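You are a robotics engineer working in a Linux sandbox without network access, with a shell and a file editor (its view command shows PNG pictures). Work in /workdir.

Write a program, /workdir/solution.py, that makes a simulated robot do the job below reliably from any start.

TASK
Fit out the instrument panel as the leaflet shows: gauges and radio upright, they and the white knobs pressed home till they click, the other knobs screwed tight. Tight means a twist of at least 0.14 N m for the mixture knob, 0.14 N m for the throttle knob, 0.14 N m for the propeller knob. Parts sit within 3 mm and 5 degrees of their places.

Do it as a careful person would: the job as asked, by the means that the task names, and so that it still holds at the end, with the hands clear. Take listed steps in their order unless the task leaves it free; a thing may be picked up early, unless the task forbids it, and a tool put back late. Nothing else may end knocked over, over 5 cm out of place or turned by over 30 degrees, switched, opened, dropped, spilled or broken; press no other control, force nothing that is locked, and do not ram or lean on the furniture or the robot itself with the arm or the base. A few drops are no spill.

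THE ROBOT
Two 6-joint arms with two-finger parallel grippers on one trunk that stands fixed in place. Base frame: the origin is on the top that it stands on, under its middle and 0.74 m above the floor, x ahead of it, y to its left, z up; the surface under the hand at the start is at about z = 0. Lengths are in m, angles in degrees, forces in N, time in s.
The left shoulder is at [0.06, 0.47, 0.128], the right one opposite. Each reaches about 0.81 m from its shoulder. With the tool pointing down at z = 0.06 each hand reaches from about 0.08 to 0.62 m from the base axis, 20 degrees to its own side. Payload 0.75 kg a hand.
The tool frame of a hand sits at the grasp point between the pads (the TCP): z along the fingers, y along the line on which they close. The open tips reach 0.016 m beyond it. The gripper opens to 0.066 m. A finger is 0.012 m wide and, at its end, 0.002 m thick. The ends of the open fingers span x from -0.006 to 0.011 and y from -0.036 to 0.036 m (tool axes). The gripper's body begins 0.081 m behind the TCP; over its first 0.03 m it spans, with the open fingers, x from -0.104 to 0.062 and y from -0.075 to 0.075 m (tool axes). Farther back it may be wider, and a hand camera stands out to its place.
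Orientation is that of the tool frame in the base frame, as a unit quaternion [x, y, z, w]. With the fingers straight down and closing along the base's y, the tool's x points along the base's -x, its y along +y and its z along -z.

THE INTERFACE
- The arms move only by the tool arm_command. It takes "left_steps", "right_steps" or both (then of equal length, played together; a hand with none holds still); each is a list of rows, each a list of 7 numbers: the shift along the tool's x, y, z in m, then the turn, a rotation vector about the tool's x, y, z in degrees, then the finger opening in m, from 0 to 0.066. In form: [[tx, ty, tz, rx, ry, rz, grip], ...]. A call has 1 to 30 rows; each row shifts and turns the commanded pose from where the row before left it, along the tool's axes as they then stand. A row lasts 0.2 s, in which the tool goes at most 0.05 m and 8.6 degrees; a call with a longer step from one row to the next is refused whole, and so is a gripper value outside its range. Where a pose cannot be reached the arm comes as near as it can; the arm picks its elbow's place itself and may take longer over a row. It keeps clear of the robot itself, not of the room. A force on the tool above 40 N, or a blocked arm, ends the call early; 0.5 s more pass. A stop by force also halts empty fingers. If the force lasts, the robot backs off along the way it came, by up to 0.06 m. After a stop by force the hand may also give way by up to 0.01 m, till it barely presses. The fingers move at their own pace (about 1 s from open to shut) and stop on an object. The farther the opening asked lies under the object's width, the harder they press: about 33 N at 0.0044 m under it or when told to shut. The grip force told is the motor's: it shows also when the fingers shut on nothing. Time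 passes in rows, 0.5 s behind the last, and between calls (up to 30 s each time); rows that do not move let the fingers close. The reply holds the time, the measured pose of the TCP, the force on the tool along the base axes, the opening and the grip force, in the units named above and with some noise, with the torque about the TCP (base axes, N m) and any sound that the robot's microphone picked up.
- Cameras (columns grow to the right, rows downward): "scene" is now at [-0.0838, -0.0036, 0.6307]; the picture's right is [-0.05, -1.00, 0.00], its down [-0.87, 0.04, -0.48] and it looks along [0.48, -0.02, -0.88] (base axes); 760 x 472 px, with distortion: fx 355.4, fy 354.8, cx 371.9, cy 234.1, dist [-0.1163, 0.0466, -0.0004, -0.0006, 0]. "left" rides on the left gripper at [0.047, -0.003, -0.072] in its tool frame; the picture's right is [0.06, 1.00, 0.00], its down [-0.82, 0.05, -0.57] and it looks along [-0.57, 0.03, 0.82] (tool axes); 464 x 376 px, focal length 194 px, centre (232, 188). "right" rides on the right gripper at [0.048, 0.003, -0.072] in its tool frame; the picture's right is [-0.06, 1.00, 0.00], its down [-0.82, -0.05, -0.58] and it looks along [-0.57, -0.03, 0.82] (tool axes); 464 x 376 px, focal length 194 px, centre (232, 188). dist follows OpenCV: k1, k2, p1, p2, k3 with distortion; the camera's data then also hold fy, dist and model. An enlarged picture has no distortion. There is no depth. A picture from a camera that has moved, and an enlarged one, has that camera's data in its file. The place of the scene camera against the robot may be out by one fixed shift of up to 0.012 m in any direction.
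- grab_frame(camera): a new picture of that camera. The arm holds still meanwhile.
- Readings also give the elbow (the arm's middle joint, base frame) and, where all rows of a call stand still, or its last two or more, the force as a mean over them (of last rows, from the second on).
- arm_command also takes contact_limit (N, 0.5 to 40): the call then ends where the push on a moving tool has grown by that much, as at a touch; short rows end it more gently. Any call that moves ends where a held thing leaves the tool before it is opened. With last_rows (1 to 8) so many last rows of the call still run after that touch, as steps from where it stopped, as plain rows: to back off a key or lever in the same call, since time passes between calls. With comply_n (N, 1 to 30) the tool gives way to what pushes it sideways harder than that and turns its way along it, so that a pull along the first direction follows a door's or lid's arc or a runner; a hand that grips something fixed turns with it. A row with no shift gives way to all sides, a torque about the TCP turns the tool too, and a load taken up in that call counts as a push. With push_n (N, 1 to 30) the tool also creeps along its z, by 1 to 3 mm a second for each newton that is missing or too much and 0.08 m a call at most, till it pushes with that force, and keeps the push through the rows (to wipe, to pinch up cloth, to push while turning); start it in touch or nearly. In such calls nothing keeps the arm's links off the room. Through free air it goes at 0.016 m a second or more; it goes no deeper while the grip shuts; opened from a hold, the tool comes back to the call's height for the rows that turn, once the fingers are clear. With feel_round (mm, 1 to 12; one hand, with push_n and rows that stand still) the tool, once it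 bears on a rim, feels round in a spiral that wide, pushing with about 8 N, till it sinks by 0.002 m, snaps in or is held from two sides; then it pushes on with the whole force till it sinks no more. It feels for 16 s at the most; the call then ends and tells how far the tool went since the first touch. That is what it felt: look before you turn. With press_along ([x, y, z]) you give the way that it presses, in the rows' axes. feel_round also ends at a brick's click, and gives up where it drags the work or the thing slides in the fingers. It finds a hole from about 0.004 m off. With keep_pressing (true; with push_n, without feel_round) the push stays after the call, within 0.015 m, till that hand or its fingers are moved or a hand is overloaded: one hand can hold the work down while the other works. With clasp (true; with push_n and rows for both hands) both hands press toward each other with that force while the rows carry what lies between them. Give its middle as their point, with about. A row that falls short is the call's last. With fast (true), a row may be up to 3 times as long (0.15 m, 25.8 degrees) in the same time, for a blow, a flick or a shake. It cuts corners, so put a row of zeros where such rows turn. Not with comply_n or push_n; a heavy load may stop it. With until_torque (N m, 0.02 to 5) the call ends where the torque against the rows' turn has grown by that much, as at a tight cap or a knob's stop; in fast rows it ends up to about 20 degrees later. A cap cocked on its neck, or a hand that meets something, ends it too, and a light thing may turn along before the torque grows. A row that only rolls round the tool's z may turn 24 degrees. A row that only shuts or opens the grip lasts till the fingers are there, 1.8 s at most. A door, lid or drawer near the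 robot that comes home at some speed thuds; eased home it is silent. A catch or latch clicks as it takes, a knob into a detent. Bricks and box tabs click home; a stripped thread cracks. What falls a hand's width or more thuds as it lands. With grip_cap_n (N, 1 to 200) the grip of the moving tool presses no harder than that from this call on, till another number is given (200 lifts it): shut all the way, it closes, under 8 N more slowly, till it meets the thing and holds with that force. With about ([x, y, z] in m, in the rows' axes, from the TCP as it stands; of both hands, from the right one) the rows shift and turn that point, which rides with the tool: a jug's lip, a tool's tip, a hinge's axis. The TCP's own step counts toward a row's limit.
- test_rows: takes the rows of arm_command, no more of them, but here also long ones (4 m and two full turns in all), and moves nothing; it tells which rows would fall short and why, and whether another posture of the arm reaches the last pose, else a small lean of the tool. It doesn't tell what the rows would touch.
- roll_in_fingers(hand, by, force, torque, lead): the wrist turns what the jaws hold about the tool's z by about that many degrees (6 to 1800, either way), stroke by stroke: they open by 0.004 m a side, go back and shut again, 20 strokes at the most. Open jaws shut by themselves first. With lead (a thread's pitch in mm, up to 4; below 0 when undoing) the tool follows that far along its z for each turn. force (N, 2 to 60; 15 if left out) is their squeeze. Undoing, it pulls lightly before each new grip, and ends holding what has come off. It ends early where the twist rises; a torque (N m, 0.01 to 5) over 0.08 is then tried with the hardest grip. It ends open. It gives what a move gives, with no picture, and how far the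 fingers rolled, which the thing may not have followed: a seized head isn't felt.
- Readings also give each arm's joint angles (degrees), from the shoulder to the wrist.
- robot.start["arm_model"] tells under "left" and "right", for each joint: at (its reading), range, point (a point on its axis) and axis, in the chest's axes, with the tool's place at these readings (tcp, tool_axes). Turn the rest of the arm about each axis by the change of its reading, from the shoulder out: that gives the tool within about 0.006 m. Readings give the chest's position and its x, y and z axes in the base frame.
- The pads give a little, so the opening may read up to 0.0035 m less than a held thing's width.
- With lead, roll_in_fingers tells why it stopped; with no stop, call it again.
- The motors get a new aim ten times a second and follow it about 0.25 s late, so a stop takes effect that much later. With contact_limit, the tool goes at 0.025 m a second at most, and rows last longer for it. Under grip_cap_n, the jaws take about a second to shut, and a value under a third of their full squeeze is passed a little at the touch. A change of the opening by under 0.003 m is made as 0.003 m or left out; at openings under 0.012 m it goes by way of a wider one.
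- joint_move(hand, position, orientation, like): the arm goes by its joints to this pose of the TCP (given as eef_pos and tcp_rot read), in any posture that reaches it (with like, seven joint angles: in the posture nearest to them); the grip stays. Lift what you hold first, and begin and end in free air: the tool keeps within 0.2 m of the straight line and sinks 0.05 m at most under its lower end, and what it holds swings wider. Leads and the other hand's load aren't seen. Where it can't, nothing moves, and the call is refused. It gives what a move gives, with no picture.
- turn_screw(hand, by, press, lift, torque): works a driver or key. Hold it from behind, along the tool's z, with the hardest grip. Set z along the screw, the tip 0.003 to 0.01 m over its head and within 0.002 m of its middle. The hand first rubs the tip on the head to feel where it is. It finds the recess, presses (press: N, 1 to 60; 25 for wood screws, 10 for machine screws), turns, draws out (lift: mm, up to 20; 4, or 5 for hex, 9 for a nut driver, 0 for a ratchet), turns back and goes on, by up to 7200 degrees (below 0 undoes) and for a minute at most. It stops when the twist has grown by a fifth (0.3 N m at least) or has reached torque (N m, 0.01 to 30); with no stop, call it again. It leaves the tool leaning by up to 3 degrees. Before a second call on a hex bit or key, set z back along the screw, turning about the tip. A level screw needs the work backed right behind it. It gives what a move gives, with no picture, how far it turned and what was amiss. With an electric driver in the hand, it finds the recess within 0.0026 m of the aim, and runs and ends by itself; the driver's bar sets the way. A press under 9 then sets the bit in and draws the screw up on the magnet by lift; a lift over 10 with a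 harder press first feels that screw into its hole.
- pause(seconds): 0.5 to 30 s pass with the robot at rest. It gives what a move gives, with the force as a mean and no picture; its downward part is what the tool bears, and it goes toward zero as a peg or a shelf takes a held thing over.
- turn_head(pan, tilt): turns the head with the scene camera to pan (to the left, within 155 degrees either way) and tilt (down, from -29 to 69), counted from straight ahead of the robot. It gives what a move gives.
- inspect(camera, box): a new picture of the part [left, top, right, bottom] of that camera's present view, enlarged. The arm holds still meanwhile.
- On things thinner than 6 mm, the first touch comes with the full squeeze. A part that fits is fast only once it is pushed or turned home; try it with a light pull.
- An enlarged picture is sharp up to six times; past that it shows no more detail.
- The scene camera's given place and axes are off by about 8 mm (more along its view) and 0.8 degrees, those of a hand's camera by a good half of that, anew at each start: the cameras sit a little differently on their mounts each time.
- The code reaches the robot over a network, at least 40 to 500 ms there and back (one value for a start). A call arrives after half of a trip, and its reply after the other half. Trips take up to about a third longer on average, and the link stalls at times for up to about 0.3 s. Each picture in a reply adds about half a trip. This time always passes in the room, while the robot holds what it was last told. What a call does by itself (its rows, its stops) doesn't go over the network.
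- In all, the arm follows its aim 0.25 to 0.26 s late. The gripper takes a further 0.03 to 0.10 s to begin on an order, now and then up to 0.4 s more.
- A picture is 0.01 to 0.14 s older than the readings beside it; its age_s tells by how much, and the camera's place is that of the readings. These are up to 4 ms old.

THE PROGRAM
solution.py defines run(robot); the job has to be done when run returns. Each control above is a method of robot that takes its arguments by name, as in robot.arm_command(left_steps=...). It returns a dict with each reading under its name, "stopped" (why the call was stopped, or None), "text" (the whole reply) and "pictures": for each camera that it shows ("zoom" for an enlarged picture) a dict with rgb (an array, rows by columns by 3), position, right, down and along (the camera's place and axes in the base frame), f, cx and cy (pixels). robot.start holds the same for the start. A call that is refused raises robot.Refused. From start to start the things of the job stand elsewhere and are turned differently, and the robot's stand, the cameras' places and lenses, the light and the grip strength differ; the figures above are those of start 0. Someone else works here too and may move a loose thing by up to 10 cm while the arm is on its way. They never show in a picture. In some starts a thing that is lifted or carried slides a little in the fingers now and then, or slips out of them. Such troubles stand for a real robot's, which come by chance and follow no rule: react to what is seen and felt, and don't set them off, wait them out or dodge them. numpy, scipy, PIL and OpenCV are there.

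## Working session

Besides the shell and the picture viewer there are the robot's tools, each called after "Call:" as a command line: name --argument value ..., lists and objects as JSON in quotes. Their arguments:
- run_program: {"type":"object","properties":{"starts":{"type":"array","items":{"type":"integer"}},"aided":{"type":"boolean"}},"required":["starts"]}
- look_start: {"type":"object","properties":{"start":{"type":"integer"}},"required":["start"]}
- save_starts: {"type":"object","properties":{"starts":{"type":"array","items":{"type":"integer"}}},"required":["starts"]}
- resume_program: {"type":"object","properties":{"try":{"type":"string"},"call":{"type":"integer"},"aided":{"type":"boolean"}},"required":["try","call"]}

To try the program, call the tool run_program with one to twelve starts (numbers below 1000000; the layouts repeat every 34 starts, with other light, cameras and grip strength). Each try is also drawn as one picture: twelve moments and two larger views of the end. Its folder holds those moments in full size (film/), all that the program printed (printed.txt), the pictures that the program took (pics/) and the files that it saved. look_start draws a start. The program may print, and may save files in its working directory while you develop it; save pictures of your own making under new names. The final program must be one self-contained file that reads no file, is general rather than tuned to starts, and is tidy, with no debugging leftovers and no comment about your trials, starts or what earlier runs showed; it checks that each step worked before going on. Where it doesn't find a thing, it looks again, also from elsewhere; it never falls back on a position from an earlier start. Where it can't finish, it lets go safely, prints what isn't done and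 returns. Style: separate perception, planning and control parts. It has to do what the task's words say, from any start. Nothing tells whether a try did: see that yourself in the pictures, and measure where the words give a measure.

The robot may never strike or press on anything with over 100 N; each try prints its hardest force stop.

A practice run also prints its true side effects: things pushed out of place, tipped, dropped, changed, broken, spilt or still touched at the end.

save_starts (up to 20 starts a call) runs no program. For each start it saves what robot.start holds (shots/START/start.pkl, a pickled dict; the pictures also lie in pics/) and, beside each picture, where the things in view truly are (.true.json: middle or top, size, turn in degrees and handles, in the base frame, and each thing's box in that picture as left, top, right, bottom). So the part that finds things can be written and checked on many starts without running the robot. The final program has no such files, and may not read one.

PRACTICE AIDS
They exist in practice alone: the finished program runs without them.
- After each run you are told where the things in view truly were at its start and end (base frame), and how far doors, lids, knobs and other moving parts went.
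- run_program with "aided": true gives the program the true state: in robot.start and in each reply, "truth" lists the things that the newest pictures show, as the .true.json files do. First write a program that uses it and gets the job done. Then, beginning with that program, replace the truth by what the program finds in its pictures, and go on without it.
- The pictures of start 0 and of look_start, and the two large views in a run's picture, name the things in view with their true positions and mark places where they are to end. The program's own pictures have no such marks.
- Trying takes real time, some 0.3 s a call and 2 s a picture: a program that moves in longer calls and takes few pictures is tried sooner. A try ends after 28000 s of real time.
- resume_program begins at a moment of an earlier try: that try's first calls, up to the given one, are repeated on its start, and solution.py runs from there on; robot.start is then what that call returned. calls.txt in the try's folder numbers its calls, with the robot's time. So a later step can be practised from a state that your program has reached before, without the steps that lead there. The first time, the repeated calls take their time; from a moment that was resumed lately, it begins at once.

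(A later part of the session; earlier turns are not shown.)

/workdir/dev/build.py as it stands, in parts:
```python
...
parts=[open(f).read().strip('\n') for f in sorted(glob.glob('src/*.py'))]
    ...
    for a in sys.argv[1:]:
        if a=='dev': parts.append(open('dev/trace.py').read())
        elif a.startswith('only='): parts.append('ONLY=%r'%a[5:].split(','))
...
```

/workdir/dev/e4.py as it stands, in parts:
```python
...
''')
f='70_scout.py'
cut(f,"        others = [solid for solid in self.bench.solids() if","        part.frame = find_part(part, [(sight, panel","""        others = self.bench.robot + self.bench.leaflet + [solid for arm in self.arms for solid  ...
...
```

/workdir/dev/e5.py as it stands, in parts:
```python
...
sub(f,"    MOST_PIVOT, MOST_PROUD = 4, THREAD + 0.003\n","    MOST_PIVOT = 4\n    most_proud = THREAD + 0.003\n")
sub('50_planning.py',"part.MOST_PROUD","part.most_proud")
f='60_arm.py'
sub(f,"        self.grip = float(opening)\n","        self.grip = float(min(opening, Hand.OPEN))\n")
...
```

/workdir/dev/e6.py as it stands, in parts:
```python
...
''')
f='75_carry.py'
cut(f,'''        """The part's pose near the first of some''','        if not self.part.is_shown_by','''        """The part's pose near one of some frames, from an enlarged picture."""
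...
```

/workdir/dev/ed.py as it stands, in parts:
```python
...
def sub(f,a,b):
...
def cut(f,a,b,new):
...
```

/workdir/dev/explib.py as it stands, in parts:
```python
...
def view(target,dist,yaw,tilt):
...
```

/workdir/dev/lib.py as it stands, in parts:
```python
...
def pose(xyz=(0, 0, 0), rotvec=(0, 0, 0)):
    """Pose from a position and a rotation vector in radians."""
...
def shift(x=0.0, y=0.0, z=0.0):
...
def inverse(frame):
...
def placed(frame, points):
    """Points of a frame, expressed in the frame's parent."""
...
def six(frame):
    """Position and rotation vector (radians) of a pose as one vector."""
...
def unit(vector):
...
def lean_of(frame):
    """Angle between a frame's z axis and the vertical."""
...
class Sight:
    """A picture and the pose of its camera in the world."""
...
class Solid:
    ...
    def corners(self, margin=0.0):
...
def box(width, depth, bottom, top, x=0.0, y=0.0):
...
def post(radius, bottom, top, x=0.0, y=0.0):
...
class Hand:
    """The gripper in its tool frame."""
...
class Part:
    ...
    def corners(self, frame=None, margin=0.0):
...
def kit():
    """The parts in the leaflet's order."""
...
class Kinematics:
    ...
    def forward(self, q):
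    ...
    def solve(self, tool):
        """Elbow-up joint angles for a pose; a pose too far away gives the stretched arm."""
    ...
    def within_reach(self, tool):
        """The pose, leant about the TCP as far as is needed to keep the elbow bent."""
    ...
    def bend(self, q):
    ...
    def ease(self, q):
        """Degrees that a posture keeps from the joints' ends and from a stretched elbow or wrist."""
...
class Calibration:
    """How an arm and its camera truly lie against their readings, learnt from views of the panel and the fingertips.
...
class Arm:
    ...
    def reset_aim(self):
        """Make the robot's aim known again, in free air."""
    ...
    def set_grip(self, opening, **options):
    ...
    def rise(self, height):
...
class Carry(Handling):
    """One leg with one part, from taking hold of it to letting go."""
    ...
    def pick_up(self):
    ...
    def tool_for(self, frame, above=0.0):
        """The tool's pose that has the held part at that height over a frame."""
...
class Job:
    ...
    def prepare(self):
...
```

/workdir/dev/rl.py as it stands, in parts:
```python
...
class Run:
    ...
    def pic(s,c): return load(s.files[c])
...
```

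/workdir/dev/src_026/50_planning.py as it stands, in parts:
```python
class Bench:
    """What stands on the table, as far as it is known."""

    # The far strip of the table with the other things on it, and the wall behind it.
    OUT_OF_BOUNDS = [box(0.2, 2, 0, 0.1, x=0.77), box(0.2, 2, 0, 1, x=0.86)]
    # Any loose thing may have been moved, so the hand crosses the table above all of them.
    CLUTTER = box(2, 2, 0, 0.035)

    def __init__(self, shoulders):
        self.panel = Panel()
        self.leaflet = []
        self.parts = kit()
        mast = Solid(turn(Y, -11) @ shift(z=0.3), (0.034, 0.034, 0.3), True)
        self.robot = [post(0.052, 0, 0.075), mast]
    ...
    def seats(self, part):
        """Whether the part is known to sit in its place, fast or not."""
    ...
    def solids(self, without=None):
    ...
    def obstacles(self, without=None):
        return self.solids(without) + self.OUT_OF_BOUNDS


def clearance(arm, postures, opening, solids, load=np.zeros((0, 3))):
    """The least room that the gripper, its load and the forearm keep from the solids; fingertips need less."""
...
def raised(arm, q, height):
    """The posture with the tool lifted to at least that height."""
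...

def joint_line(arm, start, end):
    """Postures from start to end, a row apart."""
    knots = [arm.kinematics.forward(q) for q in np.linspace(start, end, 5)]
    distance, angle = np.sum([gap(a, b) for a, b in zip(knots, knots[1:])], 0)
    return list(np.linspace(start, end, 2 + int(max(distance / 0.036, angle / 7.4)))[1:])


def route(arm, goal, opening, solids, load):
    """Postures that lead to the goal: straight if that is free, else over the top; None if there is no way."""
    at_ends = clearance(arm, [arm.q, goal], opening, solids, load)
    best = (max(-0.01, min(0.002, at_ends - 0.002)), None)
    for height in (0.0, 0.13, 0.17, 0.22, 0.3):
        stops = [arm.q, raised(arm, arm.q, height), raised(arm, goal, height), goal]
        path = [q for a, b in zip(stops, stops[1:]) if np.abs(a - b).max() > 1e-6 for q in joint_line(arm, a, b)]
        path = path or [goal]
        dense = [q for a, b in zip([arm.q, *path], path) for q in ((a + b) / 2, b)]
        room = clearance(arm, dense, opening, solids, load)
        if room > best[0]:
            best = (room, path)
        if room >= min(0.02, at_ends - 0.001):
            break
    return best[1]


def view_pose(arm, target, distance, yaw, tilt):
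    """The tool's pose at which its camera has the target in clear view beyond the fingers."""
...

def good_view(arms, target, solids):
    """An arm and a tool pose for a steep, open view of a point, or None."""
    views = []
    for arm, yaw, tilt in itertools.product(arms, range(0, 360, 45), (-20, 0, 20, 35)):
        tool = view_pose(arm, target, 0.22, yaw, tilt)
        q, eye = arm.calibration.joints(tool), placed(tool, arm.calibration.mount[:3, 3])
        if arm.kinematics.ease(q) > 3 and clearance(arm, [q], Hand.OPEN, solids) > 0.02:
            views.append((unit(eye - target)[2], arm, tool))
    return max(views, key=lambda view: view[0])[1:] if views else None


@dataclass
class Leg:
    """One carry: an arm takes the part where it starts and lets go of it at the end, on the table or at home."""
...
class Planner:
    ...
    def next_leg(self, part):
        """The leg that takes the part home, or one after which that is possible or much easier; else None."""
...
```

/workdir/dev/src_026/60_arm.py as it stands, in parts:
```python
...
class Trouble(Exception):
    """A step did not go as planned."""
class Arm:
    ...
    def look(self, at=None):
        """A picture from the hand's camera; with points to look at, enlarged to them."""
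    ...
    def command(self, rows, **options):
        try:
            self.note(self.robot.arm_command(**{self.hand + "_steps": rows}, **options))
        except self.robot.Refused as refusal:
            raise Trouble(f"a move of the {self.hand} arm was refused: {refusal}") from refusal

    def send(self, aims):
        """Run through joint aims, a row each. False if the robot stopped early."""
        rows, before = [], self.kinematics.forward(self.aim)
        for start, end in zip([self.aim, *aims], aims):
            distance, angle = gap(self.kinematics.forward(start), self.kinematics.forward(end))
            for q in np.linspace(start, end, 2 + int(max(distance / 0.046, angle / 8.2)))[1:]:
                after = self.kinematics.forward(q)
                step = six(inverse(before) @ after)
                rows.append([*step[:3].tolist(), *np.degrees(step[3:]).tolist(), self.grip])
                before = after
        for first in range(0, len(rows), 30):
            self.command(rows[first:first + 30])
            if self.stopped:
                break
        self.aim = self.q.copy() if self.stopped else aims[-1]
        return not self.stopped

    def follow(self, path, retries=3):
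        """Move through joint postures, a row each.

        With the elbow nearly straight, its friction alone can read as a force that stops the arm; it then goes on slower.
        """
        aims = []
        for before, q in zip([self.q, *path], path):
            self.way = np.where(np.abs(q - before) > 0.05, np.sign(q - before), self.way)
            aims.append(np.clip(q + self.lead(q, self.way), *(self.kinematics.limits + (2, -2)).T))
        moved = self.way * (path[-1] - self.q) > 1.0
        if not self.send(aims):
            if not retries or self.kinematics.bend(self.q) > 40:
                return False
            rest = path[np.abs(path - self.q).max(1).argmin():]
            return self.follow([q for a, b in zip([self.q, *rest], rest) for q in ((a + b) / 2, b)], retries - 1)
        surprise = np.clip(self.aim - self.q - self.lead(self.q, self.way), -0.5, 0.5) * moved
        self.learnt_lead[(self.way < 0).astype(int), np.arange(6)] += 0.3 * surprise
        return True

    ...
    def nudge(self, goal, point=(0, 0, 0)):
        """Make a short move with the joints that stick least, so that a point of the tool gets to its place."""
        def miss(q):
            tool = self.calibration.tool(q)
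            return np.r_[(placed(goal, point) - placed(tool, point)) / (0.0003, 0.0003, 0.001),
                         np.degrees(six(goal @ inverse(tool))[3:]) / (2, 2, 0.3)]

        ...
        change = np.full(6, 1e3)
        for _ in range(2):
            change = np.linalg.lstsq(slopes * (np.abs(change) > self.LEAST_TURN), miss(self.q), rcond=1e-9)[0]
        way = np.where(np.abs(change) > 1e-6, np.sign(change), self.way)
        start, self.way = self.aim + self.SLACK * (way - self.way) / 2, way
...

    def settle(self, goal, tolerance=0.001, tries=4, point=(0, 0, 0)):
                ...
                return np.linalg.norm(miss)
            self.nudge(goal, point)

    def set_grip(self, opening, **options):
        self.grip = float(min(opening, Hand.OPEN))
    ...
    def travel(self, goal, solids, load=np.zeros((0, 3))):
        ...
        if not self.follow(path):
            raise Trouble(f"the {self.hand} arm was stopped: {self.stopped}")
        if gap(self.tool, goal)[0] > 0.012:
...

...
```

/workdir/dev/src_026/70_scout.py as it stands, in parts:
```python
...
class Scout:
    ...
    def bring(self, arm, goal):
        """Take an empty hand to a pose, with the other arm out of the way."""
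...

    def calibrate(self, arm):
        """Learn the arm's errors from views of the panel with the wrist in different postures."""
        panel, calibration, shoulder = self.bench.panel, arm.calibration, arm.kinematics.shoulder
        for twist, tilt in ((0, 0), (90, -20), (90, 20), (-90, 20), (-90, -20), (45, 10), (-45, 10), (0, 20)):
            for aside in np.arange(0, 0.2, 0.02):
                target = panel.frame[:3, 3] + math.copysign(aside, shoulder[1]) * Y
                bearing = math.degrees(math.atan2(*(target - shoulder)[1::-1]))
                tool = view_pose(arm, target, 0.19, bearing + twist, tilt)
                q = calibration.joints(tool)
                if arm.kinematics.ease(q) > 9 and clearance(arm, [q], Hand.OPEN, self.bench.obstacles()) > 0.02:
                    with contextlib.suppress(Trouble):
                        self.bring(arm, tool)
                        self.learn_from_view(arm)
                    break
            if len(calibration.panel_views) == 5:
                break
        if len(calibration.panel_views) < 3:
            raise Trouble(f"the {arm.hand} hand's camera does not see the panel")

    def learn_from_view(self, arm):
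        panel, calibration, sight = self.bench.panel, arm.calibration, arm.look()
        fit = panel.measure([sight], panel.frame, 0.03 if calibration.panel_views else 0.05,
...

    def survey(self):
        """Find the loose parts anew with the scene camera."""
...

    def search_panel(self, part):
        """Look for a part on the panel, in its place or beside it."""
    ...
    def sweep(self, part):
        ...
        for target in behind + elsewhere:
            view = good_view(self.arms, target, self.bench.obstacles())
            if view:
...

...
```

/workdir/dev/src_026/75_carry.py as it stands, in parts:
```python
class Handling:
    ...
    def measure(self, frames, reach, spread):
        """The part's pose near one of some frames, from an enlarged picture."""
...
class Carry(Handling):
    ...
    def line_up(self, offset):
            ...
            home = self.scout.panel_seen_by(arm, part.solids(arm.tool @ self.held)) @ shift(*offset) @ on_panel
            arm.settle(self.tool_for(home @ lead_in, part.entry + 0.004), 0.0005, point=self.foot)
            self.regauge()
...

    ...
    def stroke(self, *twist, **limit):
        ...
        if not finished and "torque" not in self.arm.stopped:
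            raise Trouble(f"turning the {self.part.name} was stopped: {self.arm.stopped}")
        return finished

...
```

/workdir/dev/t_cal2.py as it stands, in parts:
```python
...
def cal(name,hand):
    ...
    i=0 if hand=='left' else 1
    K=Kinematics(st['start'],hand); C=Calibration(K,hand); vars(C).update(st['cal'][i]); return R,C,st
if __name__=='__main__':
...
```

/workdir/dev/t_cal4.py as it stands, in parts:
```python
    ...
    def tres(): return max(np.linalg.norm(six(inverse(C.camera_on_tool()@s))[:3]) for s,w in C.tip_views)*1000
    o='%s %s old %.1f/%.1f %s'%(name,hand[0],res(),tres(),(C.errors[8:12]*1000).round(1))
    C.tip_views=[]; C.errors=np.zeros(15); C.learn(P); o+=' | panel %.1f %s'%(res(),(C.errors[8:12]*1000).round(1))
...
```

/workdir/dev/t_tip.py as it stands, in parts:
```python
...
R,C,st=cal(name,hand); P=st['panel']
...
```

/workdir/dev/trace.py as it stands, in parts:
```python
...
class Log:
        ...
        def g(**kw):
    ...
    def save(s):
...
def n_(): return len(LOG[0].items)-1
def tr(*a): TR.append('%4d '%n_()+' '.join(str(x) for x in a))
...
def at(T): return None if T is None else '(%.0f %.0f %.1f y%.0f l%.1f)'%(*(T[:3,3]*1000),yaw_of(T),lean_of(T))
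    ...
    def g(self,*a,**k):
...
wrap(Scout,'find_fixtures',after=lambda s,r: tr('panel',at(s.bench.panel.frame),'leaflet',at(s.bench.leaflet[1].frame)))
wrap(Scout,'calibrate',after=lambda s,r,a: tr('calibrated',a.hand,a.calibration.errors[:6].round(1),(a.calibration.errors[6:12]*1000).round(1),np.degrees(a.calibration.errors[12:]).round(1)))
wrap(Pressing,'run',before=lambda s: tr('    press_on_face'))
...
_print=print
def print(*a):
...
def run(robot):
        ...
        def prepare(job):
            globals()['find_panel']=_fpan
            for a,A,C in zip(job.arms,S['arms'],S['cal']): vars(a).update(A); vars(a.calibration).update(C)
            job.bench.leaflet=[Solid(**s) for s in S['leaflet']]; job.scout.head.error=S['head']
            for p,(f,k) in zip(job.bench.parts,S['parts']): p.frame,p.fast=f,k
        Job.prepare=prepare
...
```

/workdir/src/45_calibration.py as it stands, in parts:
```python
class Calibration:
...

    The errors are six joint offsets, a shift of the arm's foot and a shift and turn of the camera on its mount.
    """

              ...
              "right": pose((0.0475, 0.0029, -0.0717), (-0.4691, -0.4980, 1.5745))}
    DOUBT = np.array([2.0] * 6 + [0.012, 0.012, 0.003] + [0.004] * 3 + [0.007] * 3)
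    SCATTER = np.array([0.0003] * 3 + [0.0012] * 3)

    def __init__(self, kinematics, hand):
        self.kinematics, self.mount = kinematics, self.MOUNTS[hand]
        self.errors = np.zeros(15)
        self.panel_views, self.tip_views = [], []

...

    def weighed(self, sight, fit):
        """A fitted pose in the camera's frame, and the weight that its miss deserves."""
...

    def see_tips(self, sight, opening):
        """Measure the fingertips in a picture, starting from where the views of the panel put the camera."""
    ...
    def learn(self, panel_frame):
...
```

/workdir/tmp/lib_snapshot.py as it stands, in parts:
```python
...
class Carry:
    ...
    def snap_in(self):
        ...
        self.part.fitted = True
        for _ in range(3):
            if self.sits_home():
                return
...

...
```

```bash
cd /workdir/dev; python3 - <<'E'
from ed import *
f='45_calibration.py'
sub(f,'''The errors are six joint offsets, a shift of the arm's foot and a shift and turn of the camera on its mount.''','''The errors are six joint offsets, a shift and a tilt of the arm's foot, and a shift and a turn of the camera.''')
sub(f,'''    DOUBT = np.array([2.0] * 6 + [0.012, 0.012, 0.003] + [0.004] * 3 + [0.007] * 3)''','''    DOUBT = np.array([2.0] * 6 + [0.012, 0.012, 0.003] + [0.008] * 2 + [0.004, 0.004, 0.006] + [0.007] * 3)''')
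cut(f,'''        self.errors = np.zeros(15)''','''    def weighed''','''        self.errors = np.zeros(len(self.DOUBT))
        self.panel_views, self.tip_views = [], []

    def foot(self, errors=None):
        errors = self.errors if errors is None else errors
        foot = pose(rotvec=(*errors[9:11], 0))
        foot[:3, 3] = errors[6:9] + self.kinematics.shoulder - foot[:3, :3] @ self.kinematics.shoulder
        return foot

    def tool(self, q, errors=None):
        errors = self.errors if errors is None else errors
        return self.foot(errors) @ self.kinematics.forward(q + errors[:6])

    def camera_on_tool(self, errors=None):
        errors = self.errors if errors is None else errors
        return self.mount @ pose(errors[11:14], errors[14:])

    def joints(self, tool):
        return self.kinematics.solve(inverse(self.foot()) @ tool) - self.errors[:6]

    def lifted(self, tool, height):
        """The pose so much higher, leant if the reach demands it."""
        return self.foot() @ self.kinematics.within_reach(inverse(self.foot()) @ shift(z=height) @ tool)

''')
sub('dev/trace.py',"(a.calibration.errors[6:12]*1000).round(1),np.degrees(a.calibration.errors[12:]).round(1))","(a.calibration.errors[6:14]*1000).round(1),np.degrees(a.calibration.errors[14:]).round(1),'res %.1f'%(1000*max(np.linalg.norm(six(inverse(a.calibration.tool(q)@a.calibration.camera_on_tool()@v)@s.bench.panel.frame)[:3]) for q,v,w in a.calibration.panel_views)))")
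sub('dev/trace.py',"for a,A,C in zip(job.arms,S['arms'],S['cal']): vars(a).update(A); vars(a.calibration).update(C)","""for a,A,C in zip(job.arms,S['arms'],S['cal']):
                vars(a).update(A); vars(a.calibration).update(C); e=a.calibration.errors
                if len(e)==15: a.calibration.errors=np.r_[e[:9],0,0,e[9:]]""")
sub('dev/t_cal2.py',"vars(C).update(st['cal'][i]); return","vars(C).update(st['cal'][i]); e=C.errors\n    if len(e)==15: C.errors=np.r_[e[:9],0,0,e[9:]]\n    return")

f='70_scout.py'
cut(f,'''    def calibrate(self, arm):''','''    def survey''','''    def calibrate(self, arm):
        """Learn the arm's errors from views of the panel with the wrist in different postures."""
        panel, calibration, sights = self.bench.panel, arm.calibration, []
        for twist, tilt in ((0, 0), (90, -20), (90, 20), (-90, 20), (-90, -20), (45, 10), (-45, 10), (0, 20)):
            tool = panel_view(arm, self.bench, twist, tilt)
            if tool is not None and len(sights) < 5:
                with contextlib.suppress(Trouble):
                    self.bring(arm, tool)
                    sight, reach = arm.look(), 0.03 if sights else 0.05
                    fit = panel.measure([sight], panel.frame, reach, (0.015, 0.015, 0.008, 3, 3, 3))
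                    if fit.agreeing >= 8 and fit.share > 0.7:
                        calibration.panel_views.append((arm.q, *calibration.weighed(sight, fit)))
                        calibration.learn(panel.frame)
                        sights.append(sight)
        if len(sights) < 3:
            raise Trouble(f"the {arm.hand} hand's camera does not see the panel")
        for sight in sights:
            calibration.see_tips(sight, arm.opening)
        calibration.learn(panel.frame)

''')
f='50_planning.py'
sub(f,'''def good_view(''','''def panel_view(arm, bench, twist, tilt):
    """The tool's pose for a view of the panel with the wrist so twisted and tilted, or None."""
    for aside in np.arange(0, 0.2, 0.02):
        target = bench.panel.frame[:3, 3] + math.copysign(aside, arm.kinematics.shoulder[1]) * Y
        bearing = math.degrees(math.atan2(*(target - arm.kinematics.shoulder)[1::-1]))
        tool = view_pose(arm, target, 0.19, bearing + twist, tilt)
        q = arm.calibration.joints(tool)
        if arm.kinematics.ease(q) > 9 and clearance(arm, [q], Hand.OPEN, bench.obstacles()) > 0.02:
            return tool
    return None


def good_view(''')
sub(f,'''    # The far strip of the table with the other things on it, and the wall behind it.
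    OUT_OF_BOUNDS = [box(0.2, 2, 0, 0.1, x=0.77), box(0.2, 2, 0, 1, x=0.86)]
''','''    # In the panel's frame: the far strip of the table with the other things on it, and the room round the table.
    OUT_OF_BOUNDS = [box(2, 0.2, -0.06, 0.05, y=0.48), box(2, 0.2, -0.06, 1, y=0.57),
                     box(0.2, 2, -0.06, 1, x=0.9), box(0.2, 2, -0.06, 1, x=-0.9)]
''')
sub(f,'''        return self.solids(without) + self.OUT_OF_BOUNDS''','''        return self.solids(without) + [solid.at(self.panel.frame) for solid in self.OUT_OF_BOUNDS]''')
sub(f,'''def joint_line(''','''def drawn_in(arm, q):
    """The posture with the tool as high and turned as before, but near enough for the elbow to be well bent."""
    tool, twist = arm.kinematics.forward(q), q[5]
    inward = pose(0.01 * unit((arm.kinematics.shoulder - tool[:3, 3]) * (1, 1, 0)))
    while arm.kinematics.bend(q) < 45:
        tool = inward @ tool
        q = arm.kinematics.solve(tool)
    return np.r_[q[:5], twist]


def joint_line(''')
sub(f,'''        stops = [arm.q, raised(arm, arm.q, height), raised(arm, goal, height), goal]
''','''        stops = [arm.q, raised(arm, arm.q, height), raised(arm, goal, height), goal]
        if np.abs(goal - arm.q).max() > 30:
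            stops[2:2] = [drawn_in(arm, stops[1] + (stops[2] - stops[1]) * share) for share in (0.2, 0.8)]
''')

f='60_arm.py'
cut(f,'''    def send(self, aims):''','''        for first in range''','''    def rows(self, start, end):
        """Rows that lead from one aim to the next, as few as the robot allows."""
        step = six(inverse(self.kinematics.forward(start)) @ self.kinematics.forward(end))
        if np.linalg.norm(step[:3]) < 0.048 and np.linalg.norm(step[3:]) < math.radians(8.4):
            return [[*step[:3].tolist(), *np.degrees(step[3:]).tolist(), self.grip]]
        return self.rows(start, (start + end) / 2) + self.rows((start + end) / 2, end)

    def send(self, aims):
        """Run through joint aims. False if the robot stopped early."""
        rows = [row for start, end in zip([self.aim, *aims], aims) for row in self.rows(start, end)]
''')
cut(f,'''    def follow(self''','''        aims = []''','''    def follow(self, path, retries=4):
        """Move through joint postures, a row each.

        With the elbow nearly straight, the joints' friction alone can read as a force that stops the arm.
        """
''')
sub(f,'''            rest = path[np.abs(path - self.q).max(1).argmin():]
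            return self.follow([q for a, b in zip([self.q, *rest], rest) for q in ((a + b) / 2, b)], retries - 1)''','''            return self.follow(path[np.abs(path - self.q).max(1).argmin():], retries - 1)''')
sub(f,'''            self.nudge(goal, point)

''','''            if not self.nudge(goal, point):
                raise Trouble(f"the {self.hand} hand has run into something")

''')
sub(f,'''raise Trouble(f"the {self.hand} arm was stopped: {self.stopped}")''','''raise Trouble(f"the {self.hand} arm was stopped on its way")''')
sub(f,'''raise Trouble(f"a move of the {self.hand} arm was refused: {refusal}")''','''raise Trouble(f"a move of the {self.hand} arm was refused")''')
f='75_carry.py'
sub(f,'''raise Trouble(f"turning the {self.part.name} was stopped: {self.arm.stopped}")''','''raise Trouble(f"the hand was stopped while it turned the {self.part.name}")''')
sub(f,'''        for _ in range(2):
            home = self.scout''','''        for _ in range(3):
            home = self.scout''')
sub(f,'''part.entry + 0.004), 0.0005, point=self.foot)''','''part.entry + 0.004), 0.0005, 6, self.foot)''')
E
python3 build.py; sed -i 's/np.zeros(15)/np.zeros(17)/g; s/errors\[8:12\]/errors[8:14]/g' t_cal*.py t_tip.py; python3 t_cal4.py 025_start8 026 | sed 's/  */ /g;s/_start/_/' | sed 's/old.*| new//'; grep -h "stopped" /workdir/runs/026*/trace.txt | grep -B0 "force on the tool" | wc -l; for f in /workdir/runs/02[3-6]*/trace.txt; do grep -A1 "force on the tool" $f | grep settle | sed "s|^|$(basename $(dirname $f)) |"; done
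```

```text
025_8 l  0.3/0.2 [-0.7 -1.8 5.4 -1.9 2.6 1.8]
025_8 r  1.4/1.6 [ 3.3 2.6 -17.2 -1. 1.7 -12. ]
026_11 l  0.3/0.2 [-0.3 1.2 -5. -2.2 -5.5 -2.6]
026_11 r  0.3/0.1 [-0.8 -4.2 0.4 0.8 -2.1 -8.6]
026_13 l  0.5/0.2 [ 0. 3.2 2.6 0.7 -1.8 -3.6]
026_13 r  0.3/0.2 [-2.3 -3.2 9.7 -0.7 0.6 5.7]
026_14 l  0.3/0.3 [-1.3 7.5 7.2 -1.9 1.4 -1. ]
026_14 r  0.2/0.2 [-1.8 -0.6 10.6 -4.3 -0.3 -0.6]
026_15 l  0.5/0.1 [-3.3 5.6 2.6 -2.6 0.3 5.6]
026_15 r  0.4/0.1 [ 0.7 -7.4 0.3 0.4 3.6 9.2]
026_16 l  0.2/0.2 [ 0.2 -0.8 4.2 -1.3 -3. -4.5]
026_16 r  0.2/0.1 [-1. 4.3 0.3 -3. 1. 6.9]
026_17 l  0.2/0.1 [-3.2 4.4 10. -0.3 -1.5 6.9]
026_17 r  0.2/0.1 [-1. -2.7 2.1 -2.4 0.2 -3.7]
026_26 l  0.3/0.2 [-0.1 0.6 3. 2.4 -1.8 -0.3]
026_26 r  0.3/0.2 [-0.6 0.1 -2.5 -2. -0.9 -0.2]
026_6 l  0.9/0.2 [ 0.7 16.6 5.8 1.1 -4. -1.1]
026_6 r  0.4/0.1 [ 1.8 -14.2 1.3 0.2 3.1 -0.3]
72
023_start12  385       settle [3.6 3.2 10.5 -5.1 -4.1 0.2]
023_start12  391       settle [7.1 7.2 12.1 -23.2 15.0 -0.6]
023_start12  425       settle [2.0 1.4 12.2 -5.4 -3.3 -0.0]
023_start12  431       settle [7.6 3.1 17.2 -28.0 14.6 -0.8]
023_start19  340       settle [10.7 -1.8 18.9 5.3 -7.4 -1.3]
023_start19  343       settle [11.1 -2.4 21.0 10.5 -12.4 -0.6]
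023_start19  355       settle [6.9 1.8 14.1 3.8 -5.6 -1.1]
023_start19  358       settle [7.8 1.3 18.3 7.2 -12.7 -1.2]
023_start19  373       settle [5.4 -1.6 3.5 1.2 -1.8 -1.0]
023_start26  445       settle [9.1 -2.1 17.7 5.4 -4.3 -0.8]
023_start26  451       settle [8.4 -2.5 18.6 10.5 -7.5 -0.7]
023_start26  463       settle [0.3 3.1 15.4 6.7 -1.5 0.2]
023_start26  469       settle [-3.2 7.1 12.7 -9.3 -16.5 -0.5]
023_start26  507       settle [-9.2 -4.5 15.8 -8.8 0.2 -1.1]
023_start26  513       settle [-9.0 -4.7 15.2 -15.9 -0.6 -1.0]
023_start26  525       settle [0.1 -1.3 8.1 -5.7 -2.0 0.0]
023_start26  531       settle [-0.4 0.9 9.0 -8.1 -3.0 -0.3]
023_start26  543       settle [1.5 0.9 7.9 -4.8 -2.0 0.1]
023_start26  549       settle [0.6 1.1 10.2 -3.3 -4.3 0.5]
023_start26  561       settle [1.5 -1.4 9.6 -5.3 -2.6 0.0]
023_start26  567       settle [1.2 0.6 10.2 -10.8 -4.8 0.2]
023_start26  579       settle [-0.4 1.1 9.2 -5.0 -2.2 -0.1]
023_start26  591       settle [3.7 3.8 9.4 -5.8 -3.3 0.2]
023_start26  597       settle [2.0 7.1 9.3 -11.5 -6.2 0.3]
023_start26  633       settle [0.0 0.1 11.1 7.6 -1.5 -0.1]
023_start26  639       settle [-2.1 7.8 10.8 -12.7 -3.5 0.3]
023_start26  706       settle [9.9 -0.9 12.4 3.6 -4.0 -0.4]
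023_start26  712       settle [7.6 -1.8 13.8 14.1 -2.9 -0.1]
023_start26  724       settle [-1.5 2.6 13.6 5.0 -1.6 0.6]
023_start26  730       settle [-4.6 8.7 12.1 -13.8 -17.1 0.1]
023_start26  766       settle [-5.8 -3.8 8.9 -4.9 1.1 -0.1]
023_start26  772       settle [-4.4 -4.6 6.7 -1.7 0.7 -0.1]
023_start26  808       settle [2.7 -0.5 12.0 -6.5 -3.3 -0.2]
023_start26  814       settle [5.7 -2.6 12.8 2.5 2.1 0.2]
023_start3  775       settle [1.5 -23.7 4.0 -6.2 -3.4 0.1]
026_start11  429       settle [0.2 0.1 9.8 5.2 -2.2 0.7]
026_start11  432       settle [0.8 0.5 11.8 12.8 -5.6 0.7]
026_start11  445       settle [-0.1 -0.4 7.9 4.8 -2.3 -0.5]
026_start11  448       settle [0.2 0.7 9.4 9.8 -4.4 -0.5]
026_start11  461       settle [0.2 0.6 4.1 2.5 -1.3 0.5]
026_start11  477       settle [-0.0 -0.7 3.9 2.4 -1.3 0.3]
```

```bash
cd /workdir/dev; cat > t_cal6.py <<'E'
from t_cal2 import *
res={0:[],1:[]}
for d in sorted(glob.glob('/workdir/runs/026*')+glob.glob('/workdir/runs/023*')):
  name=d.split('/')[-1]
  for hand in('left','right'):
    R,C,st=cal(name,hand); P=st['panel']
    calls=[c for c,x in R.S.items() if x.get('hand')==hand and R.L[c][0]=='grab_frame' and c<39 and x['opening']>0.064][:6]
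    obs=[]
    K={p.name:p for p in kit()}
    for c,x in R.S.items():
        if x.get('hand')==hand and R.L[c][0]=='inspect' and x['opening']>0.04:
            for n,f0,f in x.get('fits',[]):
                if ('gauge' in n or n=='radio') and f is not None and abs(f[2,3]-K[n].height)<0.004 and lean_of(f)<3 and x['tool'][2,3]<f[2,3]+0.045 and (x['opening']>0.06 or n=='radio' and x['opening']>0.045):
                    s=R.sight(c); g=K[n].measure([s],f,0.003,(0.004,)*3+(3,)*3)
                    if g.share>0.85: obs.append((x['q'],inverse(s.frame)@g.frame,K[n].height))
    if not obs: continue
    for mode in (0,1):
        C.DOUBT=Calibration.DOUBT.copy(); C.DOUBT[9:11]=0.008 if mode else 1e-6
        C.tip_views=[]; C.errors=np.zeros(17); C.learn(P)
        for c in calls: C.see_tips(Sight(R.pic(c),np.eye(4)),R.S[c]['opening'])
        C.learn(P)
        for q,s,h in obs: F=C.tool(q)@C.camera_on_tool()@s; res[mode].append(((F[2,3]-h)*1000,lean_of(F)))
for m in res: a=np.array(res[m]); print(m,len(a),'z mean %.2f sd %.2f max %.1f'%(a[:,0].mean(),a[:,0].std(),abs(a[:,0]).max()),'lean %.2f'%a[:,1].mean())
E
python3 t_cal6.py
```

```text
0 131 z mean -0.86 sd 1.04 max 4.1 lean 0.32
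1 131 z mean -0.63 sd 0.74 max 2.5 lean 0.32
```

```bash
cd /workdir/dev; python3 - <<'E'
from ed import *
f='50_planning.py'
cut(f,'''def good_view(''','''@dataclass
class Leg''','''def views_of(arms, target, solids):
    """Arms and tool poses for open views of a point: the steepest first, then slanting ones from all round."""
    views = []
    for arm, yaw, tilt in itertools.product(arms, range(0, 360, 30), (-20, 0, 20, 35)):
        tool = view_pose(arm, target, 0.25, yaw, tilt)
        q, eye = arm.calibration.joints(tool), placed(tool, arm.calibration.mount[:3, 3])
        if arm.kinematics.ease(q) > 3 and clearance(arm, [q], Hand.OPEN, solids) > 0.015:
            views.append((unit(eye - target), arm, tool))
    for wanted in (Z, Z + X, Z + Y, Z - Y, Z - X)[:len(views)]:
        yield views.pop(np.argmax([view[0] @ wanted for view in views]))[1:]


''')
sub('70_scout.py','''view = good_view(self.arms, target, self.bench.obstacles())''','''view = next(views_of(self.arms, target, self.bench.obstacles()), None)''')
E
cat > drop.py <<'E'
# drop experiment
def work(job):
    job.prepare(); rng=np.random.default_rng(int(job.bench.panel.frame[1,3]*1e5)%1000); B=job.bench; DR=[]; gone=set()
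    for rnd in range(3):
        for part in B.parts[:7] if rnd<2 else B.parts[7:]:
            if part.name in gone: continue
            try:
                if part.frame is None: job.scout.survey()
                if part.frame is None: job.scout.search_panel(part)
                if part.frame is None or B.seats(part): gone.add(part.name); continue
                leg=job.planner.next_leg(part)
                if leg is None: tr('no leg'); continue
                c=Carry(part,leg,job.scout,job.planner); tr('DROP',part.name); c.pick_up(); arm=c.arm
                goal=arm.calibration.lifted(c.tool_for(leg.end),part.entry+0.02 if leg.ends_home else 0.05)
                path=route(arm,arm.calibration.joints(goal),arm.grip,B.obstacles(part)+[Bench.CLUTTER],part.corners(c.held))
                k=int(rng.integers(len(path)*2//5,len(path)+1)); path=path[:min(k+2,29)]; k=min(k,len(path))
                cmd=arm.command
                def command(rows,**o):
                    for r in rows[max(0,len(rows)-(len(path)-k)-2):]: r[6]=leg.grasp.opening
                    return cmd(rows,**o)
                arm.command=command; arm.follow(path,0); del arm.command; arm.grip=leg.grasp.opening
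                site=arm.tool[:3,3].copy(); arm.set_grip(0.066); arm.rise(0.06); arm.reset_aim(); n0=n_()
                target=site*(1,1,0)+0.04*Z
                for i,(a,tool) in enumerate(views_of(job.arms,target,B.obstacles()+[post(0.1,0,0.1,*site[:2])])):
                    a.grip=0.066; job.scout.bring(a,tool); a.look(post(0.1,0,0.08,*site[:2]).corners())
                    T=[t for t in LOG[0].items[-1][2].get('truth') or [] if t['name'].split()[-1][:4]==part.name.split()[-1][:4].replace('radi','modu') and (t['name'].split()[0]==part.name.split()[0] or 'radio k' in t['name'] and isinstance(part,PushKnob))]
                    T=min(T,key=lambda t:np.linalg.norm(np.subtract(t['centre'],site)[:2]),default=None)
                    if i==0: _print(n_(),part.name,'from',site.round(3),'->',T and (T['centre'],T['yaw'],T['tilt']))
                    if T and T['tilt']<3: break
                LOG[0].save()
            except Trouble as t: _print(n_(),part.name,'trouble',t); gone.add(part.name); a=job.arms; [x.set_grip(0.066) for x in a]; [x.rise(0.06) for x in a if x.tool[2,3]<0.2]; [x.reset_aim() for x in a]
    job.scout.survey()
Job.work=work
E
python3 build.py dev drop.py
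```

```text
(no output)
```

Call:
run_program --starts '[11,2]' --aided true

```text
start 11: the program ran to its end; ended at 849 s after 407 calls; force stops 0; side effects: none; picture: runs/027_start11/film.png
truly, at the start (base frame, m): airspeed gauge middle [0.319, 0.371, 0.017], turned -126.0 degrees; horizon gauge middle [0.099, 0.157, 0.023], turned -18.0 degrees; altitude gauge middle [0.449, 0.385, 0.02], turned -163.0 degrees; turn gauge middle [0.453, 0.269, 0.018], turned -39.0 degrees; heading gauge middle [0.229, 0.31, 0.021], turned -118.0 degrees; climb gauge middle [0.467, 0.027, 0.015], turned 82.0 degrees; radio module middle [0.431, -0.258, 0.016], turned 6.0 degrees; radio knob middle [0.197, -0.156, 0.007], turned 153.0 degrees; radio knob middle [0.451, -0.125, 0.007], turned -39.0 degrees; mixture knob middle [0.268, -0.326, 0.01], turned -124.0 degrees; throttle knob middle [0.457, -0.055, 0.01], turned -87.0 degrees; propeller knob middle [0.11, -0.231, 0.01], turned 25.0 degrees; leaflet middle [0.637, 0.002, 0.133], turned -95.0 degrees
truly, at the end (base frame, m): airspeed gauge middle [0.346, 0.307, 0.017], turned -112.0 degrees; horizon gauge middle [0.218, 0.14, 0.077], turned -85.0 degrees; altitude gauge middle [0.456, 0.15, 0.02], turned -87.0 degrees; turn gauge middle [0.374, 0.247, 0.025], turned -99.0 degrees; heading gauge middle [0.294, 0.137, 0.073], turned -51.0 degrees; climb gauge middle [0.467, 0.027, 0.015], turned 82.0 degrees; radio module middle [0.267, 0.025, 0.075], turned -88.0 degrees; mixture knob middle [0.295, -0.188, 0.013], turned 31.0 degrees; throttle knob middle [0.491, -0.079, 0.01], turned -163.0 degrees; propeller knob middle [0.153, -0.175, 0.01], turned 29.0 degrees
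54 airspeed gauge from [0.368 0.202 0.114] -> ([0.348, 0.307, 0.017], -113.0, 0)
72 horizon gauge from [0.305 0.097 0.137] -> ([0.218, 0.14, 0.077], -85.0, 82)
101 altitude gauge from [0.381 0.052 0.13 ] -> ([0.46, 0.153, 0.02], -78.0, 0)
118 turn gauge from [0.286 0.179 0.13 ] -> ([0.374, 0.247, 0.025], -99.0, 79)
146 heading gauge from [0.286 0.126 0.125] -> ([0.238, 0.308, 0.021], 58.0, 0)
159 climb gauge trouble the fingers do not get round the climb gauge
181 radio from [ 0.473 -0.249  0.103] -> ([0.435, -0.27, 0.023], 4.0, 0)
208 airspeed gauge from [0.367 0.21  0.133] -> ([0.346, 0.307, 0.017], -112.0, 0)
234 altitude gauge from [0.385 0.055 0.131] -> ([0.456, 0.15, 0.02], -87.0, 0)
263 heading gauge from [0.283 0.101 0.123] -> ([0.294, 0.137, 0.073], -51.0, 0)
280 radio from [0.211 0.1   0.117] -> ([0.267, 0.025, 0.075], -88.0, 0)
298 volume knob from [0.258 0.009 0.129] -> ([0.197, -0.156, 0.007], 153.0, 0)
313 tuning knob from [0.21  0.062 0.12 ] -> ([0.19, 0.105, 0.013], -7.0, 90)
339 mixture knob from [ 0.225 -0.062  0.127] -> ([0.295, -0.188, 0.013], 31.0, 90)
367 propeller knob from [ 0.251 -0.08   0.129] -> ([0.153, -0.175, 0.01], 29.0, 0)
388 throttle knob from [ 0.398 -0.06   0.134] -> ([0.491, -0.079, 0.01], -163.0, 180)

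start 2: the program ran to its end; ended at 717 s after 405 calls; force stops 1, the hardest at 40 N; side effects: none; picture: runs/027_start2/film.png
truly, at the start (base frame, m): airspeed gauge middle [0.203, 0.38, 0.017], turned -46.0 degrees; horizon gauge middle [0.42, 0.429, 0.023], turned -6.0 degrees; altitude gauge middle [0.536, 0.513, 0.02], turned -166.0 degrees; turn gauge middle [0.459, 0.338, 0.018], turned 41.0 degrees; heading gauge middle [0.307, 0.412, 0.021], turned -78.0 degrees; climb gauge middle [0.217, 0.555, 0.015], turned -171.0 degrees; radio module middle [0.339, -0.24, 0.016], turned 3.0 degrees; radio knob middle [0.487, -0.22, 0.007], turned 161.0 degrees; radio knob middle [0.534, -0.082, 0.007], turned 39.0 degrees; mixture knob middle [0.486, -0.094, 0.01], turned 7.0 degrees; throttle knob middle [0.469, 0.006, 0.01], turned -106.0 degrees; propeller knob middle [0.08, -0.077, 0.01], turned 4.0 degrees; leaflet middle [0.64, 0.184, 0.133], turned -98.0 degrees
truly, at the end (base frame, m): 
52 airspeed gauge from [0.35  0.267 0.111] -> ([0.197, 0.386, 0.017], 114.0, 0)
68 horizon gauge from [0.398 0.303 0.132] -> ([0.423, 0.378, 0.023], -33.0, 0)
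85 altitude gauge from [0.355 0.12  0.119] -> ([0.494, 0.205, 0.025], -62.0, 80)
101 turn gauge trouble the left hand has run into something
121 heading gauge from [0.302 0.277 0.135] -> ([0.289, 0.397, 0.021], -80.0, 0)
139 climb gauge from [0.321 0.206 0.118] -> ([0.358, 0.378, 0.015], -127.0, 0)
157 radio from [ 0.358 -0.222  0.104] -> ([0.346, -0.25, 0.023], 28.0, 0)
181 airspeed gauge from [0.297 0.302 0.134] -> ([0.329, 0.346, 0.033], 90.0, 147)
207 horizon gauge from [0.352 0.196 0.129] -> ([0.458, 0.246, 0.025], -36.0, 82)
241 heading gauge from [0.292 0.28  0.123] -> ([0.286, 0.4, 0.021], -74.0, 0)
245 climb gauge trouble the climb gauge is not where the hand expects it
267 radio from [0.195 0.184 0.106] -> ([0.212, 0.192, 0.063], -90.0, 14)
293 volume knob from [ 0.349 -0.116  0.073] -> ([0.447, -0.181, 0.007], 137.0, 0)
311 tuning knob from [ 0.24  -0.087  0.069] -> ([0.243, -0.14, 0.009], -75.0, 90)
339 mixture knob from [0.249 0.01  0.132] -> ([0.309, -0.137, 0.01], -62.0, 180)
367 propeller knob from [0.282 0.032 0.125] -> ([0.268, 0.006, 0.062], 87.0, 0)
386 throttle knob from [ 0.167 -0.085  0.075] -> None
```

```bash
cd /workdir; wc -l src/*; ls dev runs | head -150
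```

```text
    15 src/00_head.py
    87 src/10_geometry.py
   305 src/20_sight.py
   342 src/30_things.py
   125 src/35_finding.py
    69 src/40_kinematics.py
    58 src/45_calibration.py
   277 src/50_planning.py
   197 src/60_arm.py
    30 src/65_head.py
   112 src/70_scout.py
   333 src/75_carry.py
    67 src/80_job.py
   182 src/90_sheet.py
  2199 total
dev:
atlas.py
build.py
calscene.py
camerr.py
camerr_005_start0.pkl
camerr_006_start1.pkl
common.py
dialposes.pkl
dials.py
drop.py
e1.py
e2.py
e3.py
e4.py
e5.py
e6.py
ed.py
exp10.py
exp11.py
exp12.py
exp2.py
exp3.py
exp4.py
exp5.py
exp6.py
exp7.py
exp8.py
exp9.py
expbase.py
explib.py
fing.py
fit1.py
fit2.py
fit3.py
kin0.py
lib.py
log.py
mkface.py
mkworld.py
mont.py
nudge.py
ov.py
pan1.py
pan2.py
panel_ortho.png
panels.pkl
radio_face.png
radio_fit.pkl
radio_fit2.pkl
rl.py
scene_005_start0.pkl
scene_006_start1.pkl
src_023
src_026
t_cal.py
t_cal2.py
t_cal3.py
t_cal4.py
t_cal5.py
t_cal6.py
t_dims.py
t_ent.py
t_find.py
t_find2.py
t_free.py
t_hit.py
t_kn2.py
t_kn3.py
t_knob.py
t_leaf.py
t_list.py
t_mv.py
t_nd.py
t_nd2.py
t_none.py
t_panel.py
t_plan.py
t_press.py
t_radio.py
t_radio2.py
t_radio3.py
t_radio4.py
t_rep.py
t_rep2.py
t_self.py
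t_shaft.py
t_slip.py
t_tip.py
t_x.py
trace.py
trk.py
tt.sh
worlds.pkl

runs:
002_start1
004_start0
005_start0
006_start1
007_start0
007_start1
007_start2
007_start3
007_start4
007_start5
008_start1
009_start0
010_start0
011_start0
012_start0
013_start0
014_start0
015_start4
016_start4
017_start4
018_start4
019_start4
020_start0
020_start1
020_start2
020_start3
021_start0
021_start1
021_start2
021_start3
022_start1
023_start1
023_start12
023_start19
023_start22
023_start26
023_start3
023_start5
023_start9
024_start19
024_start26
025_start10
025_start12
025_start19
025_start26
025_start7
025_start8
026_start11
026_start13
026_start14
026_start15
026_start16
026_start17
026_start26
```

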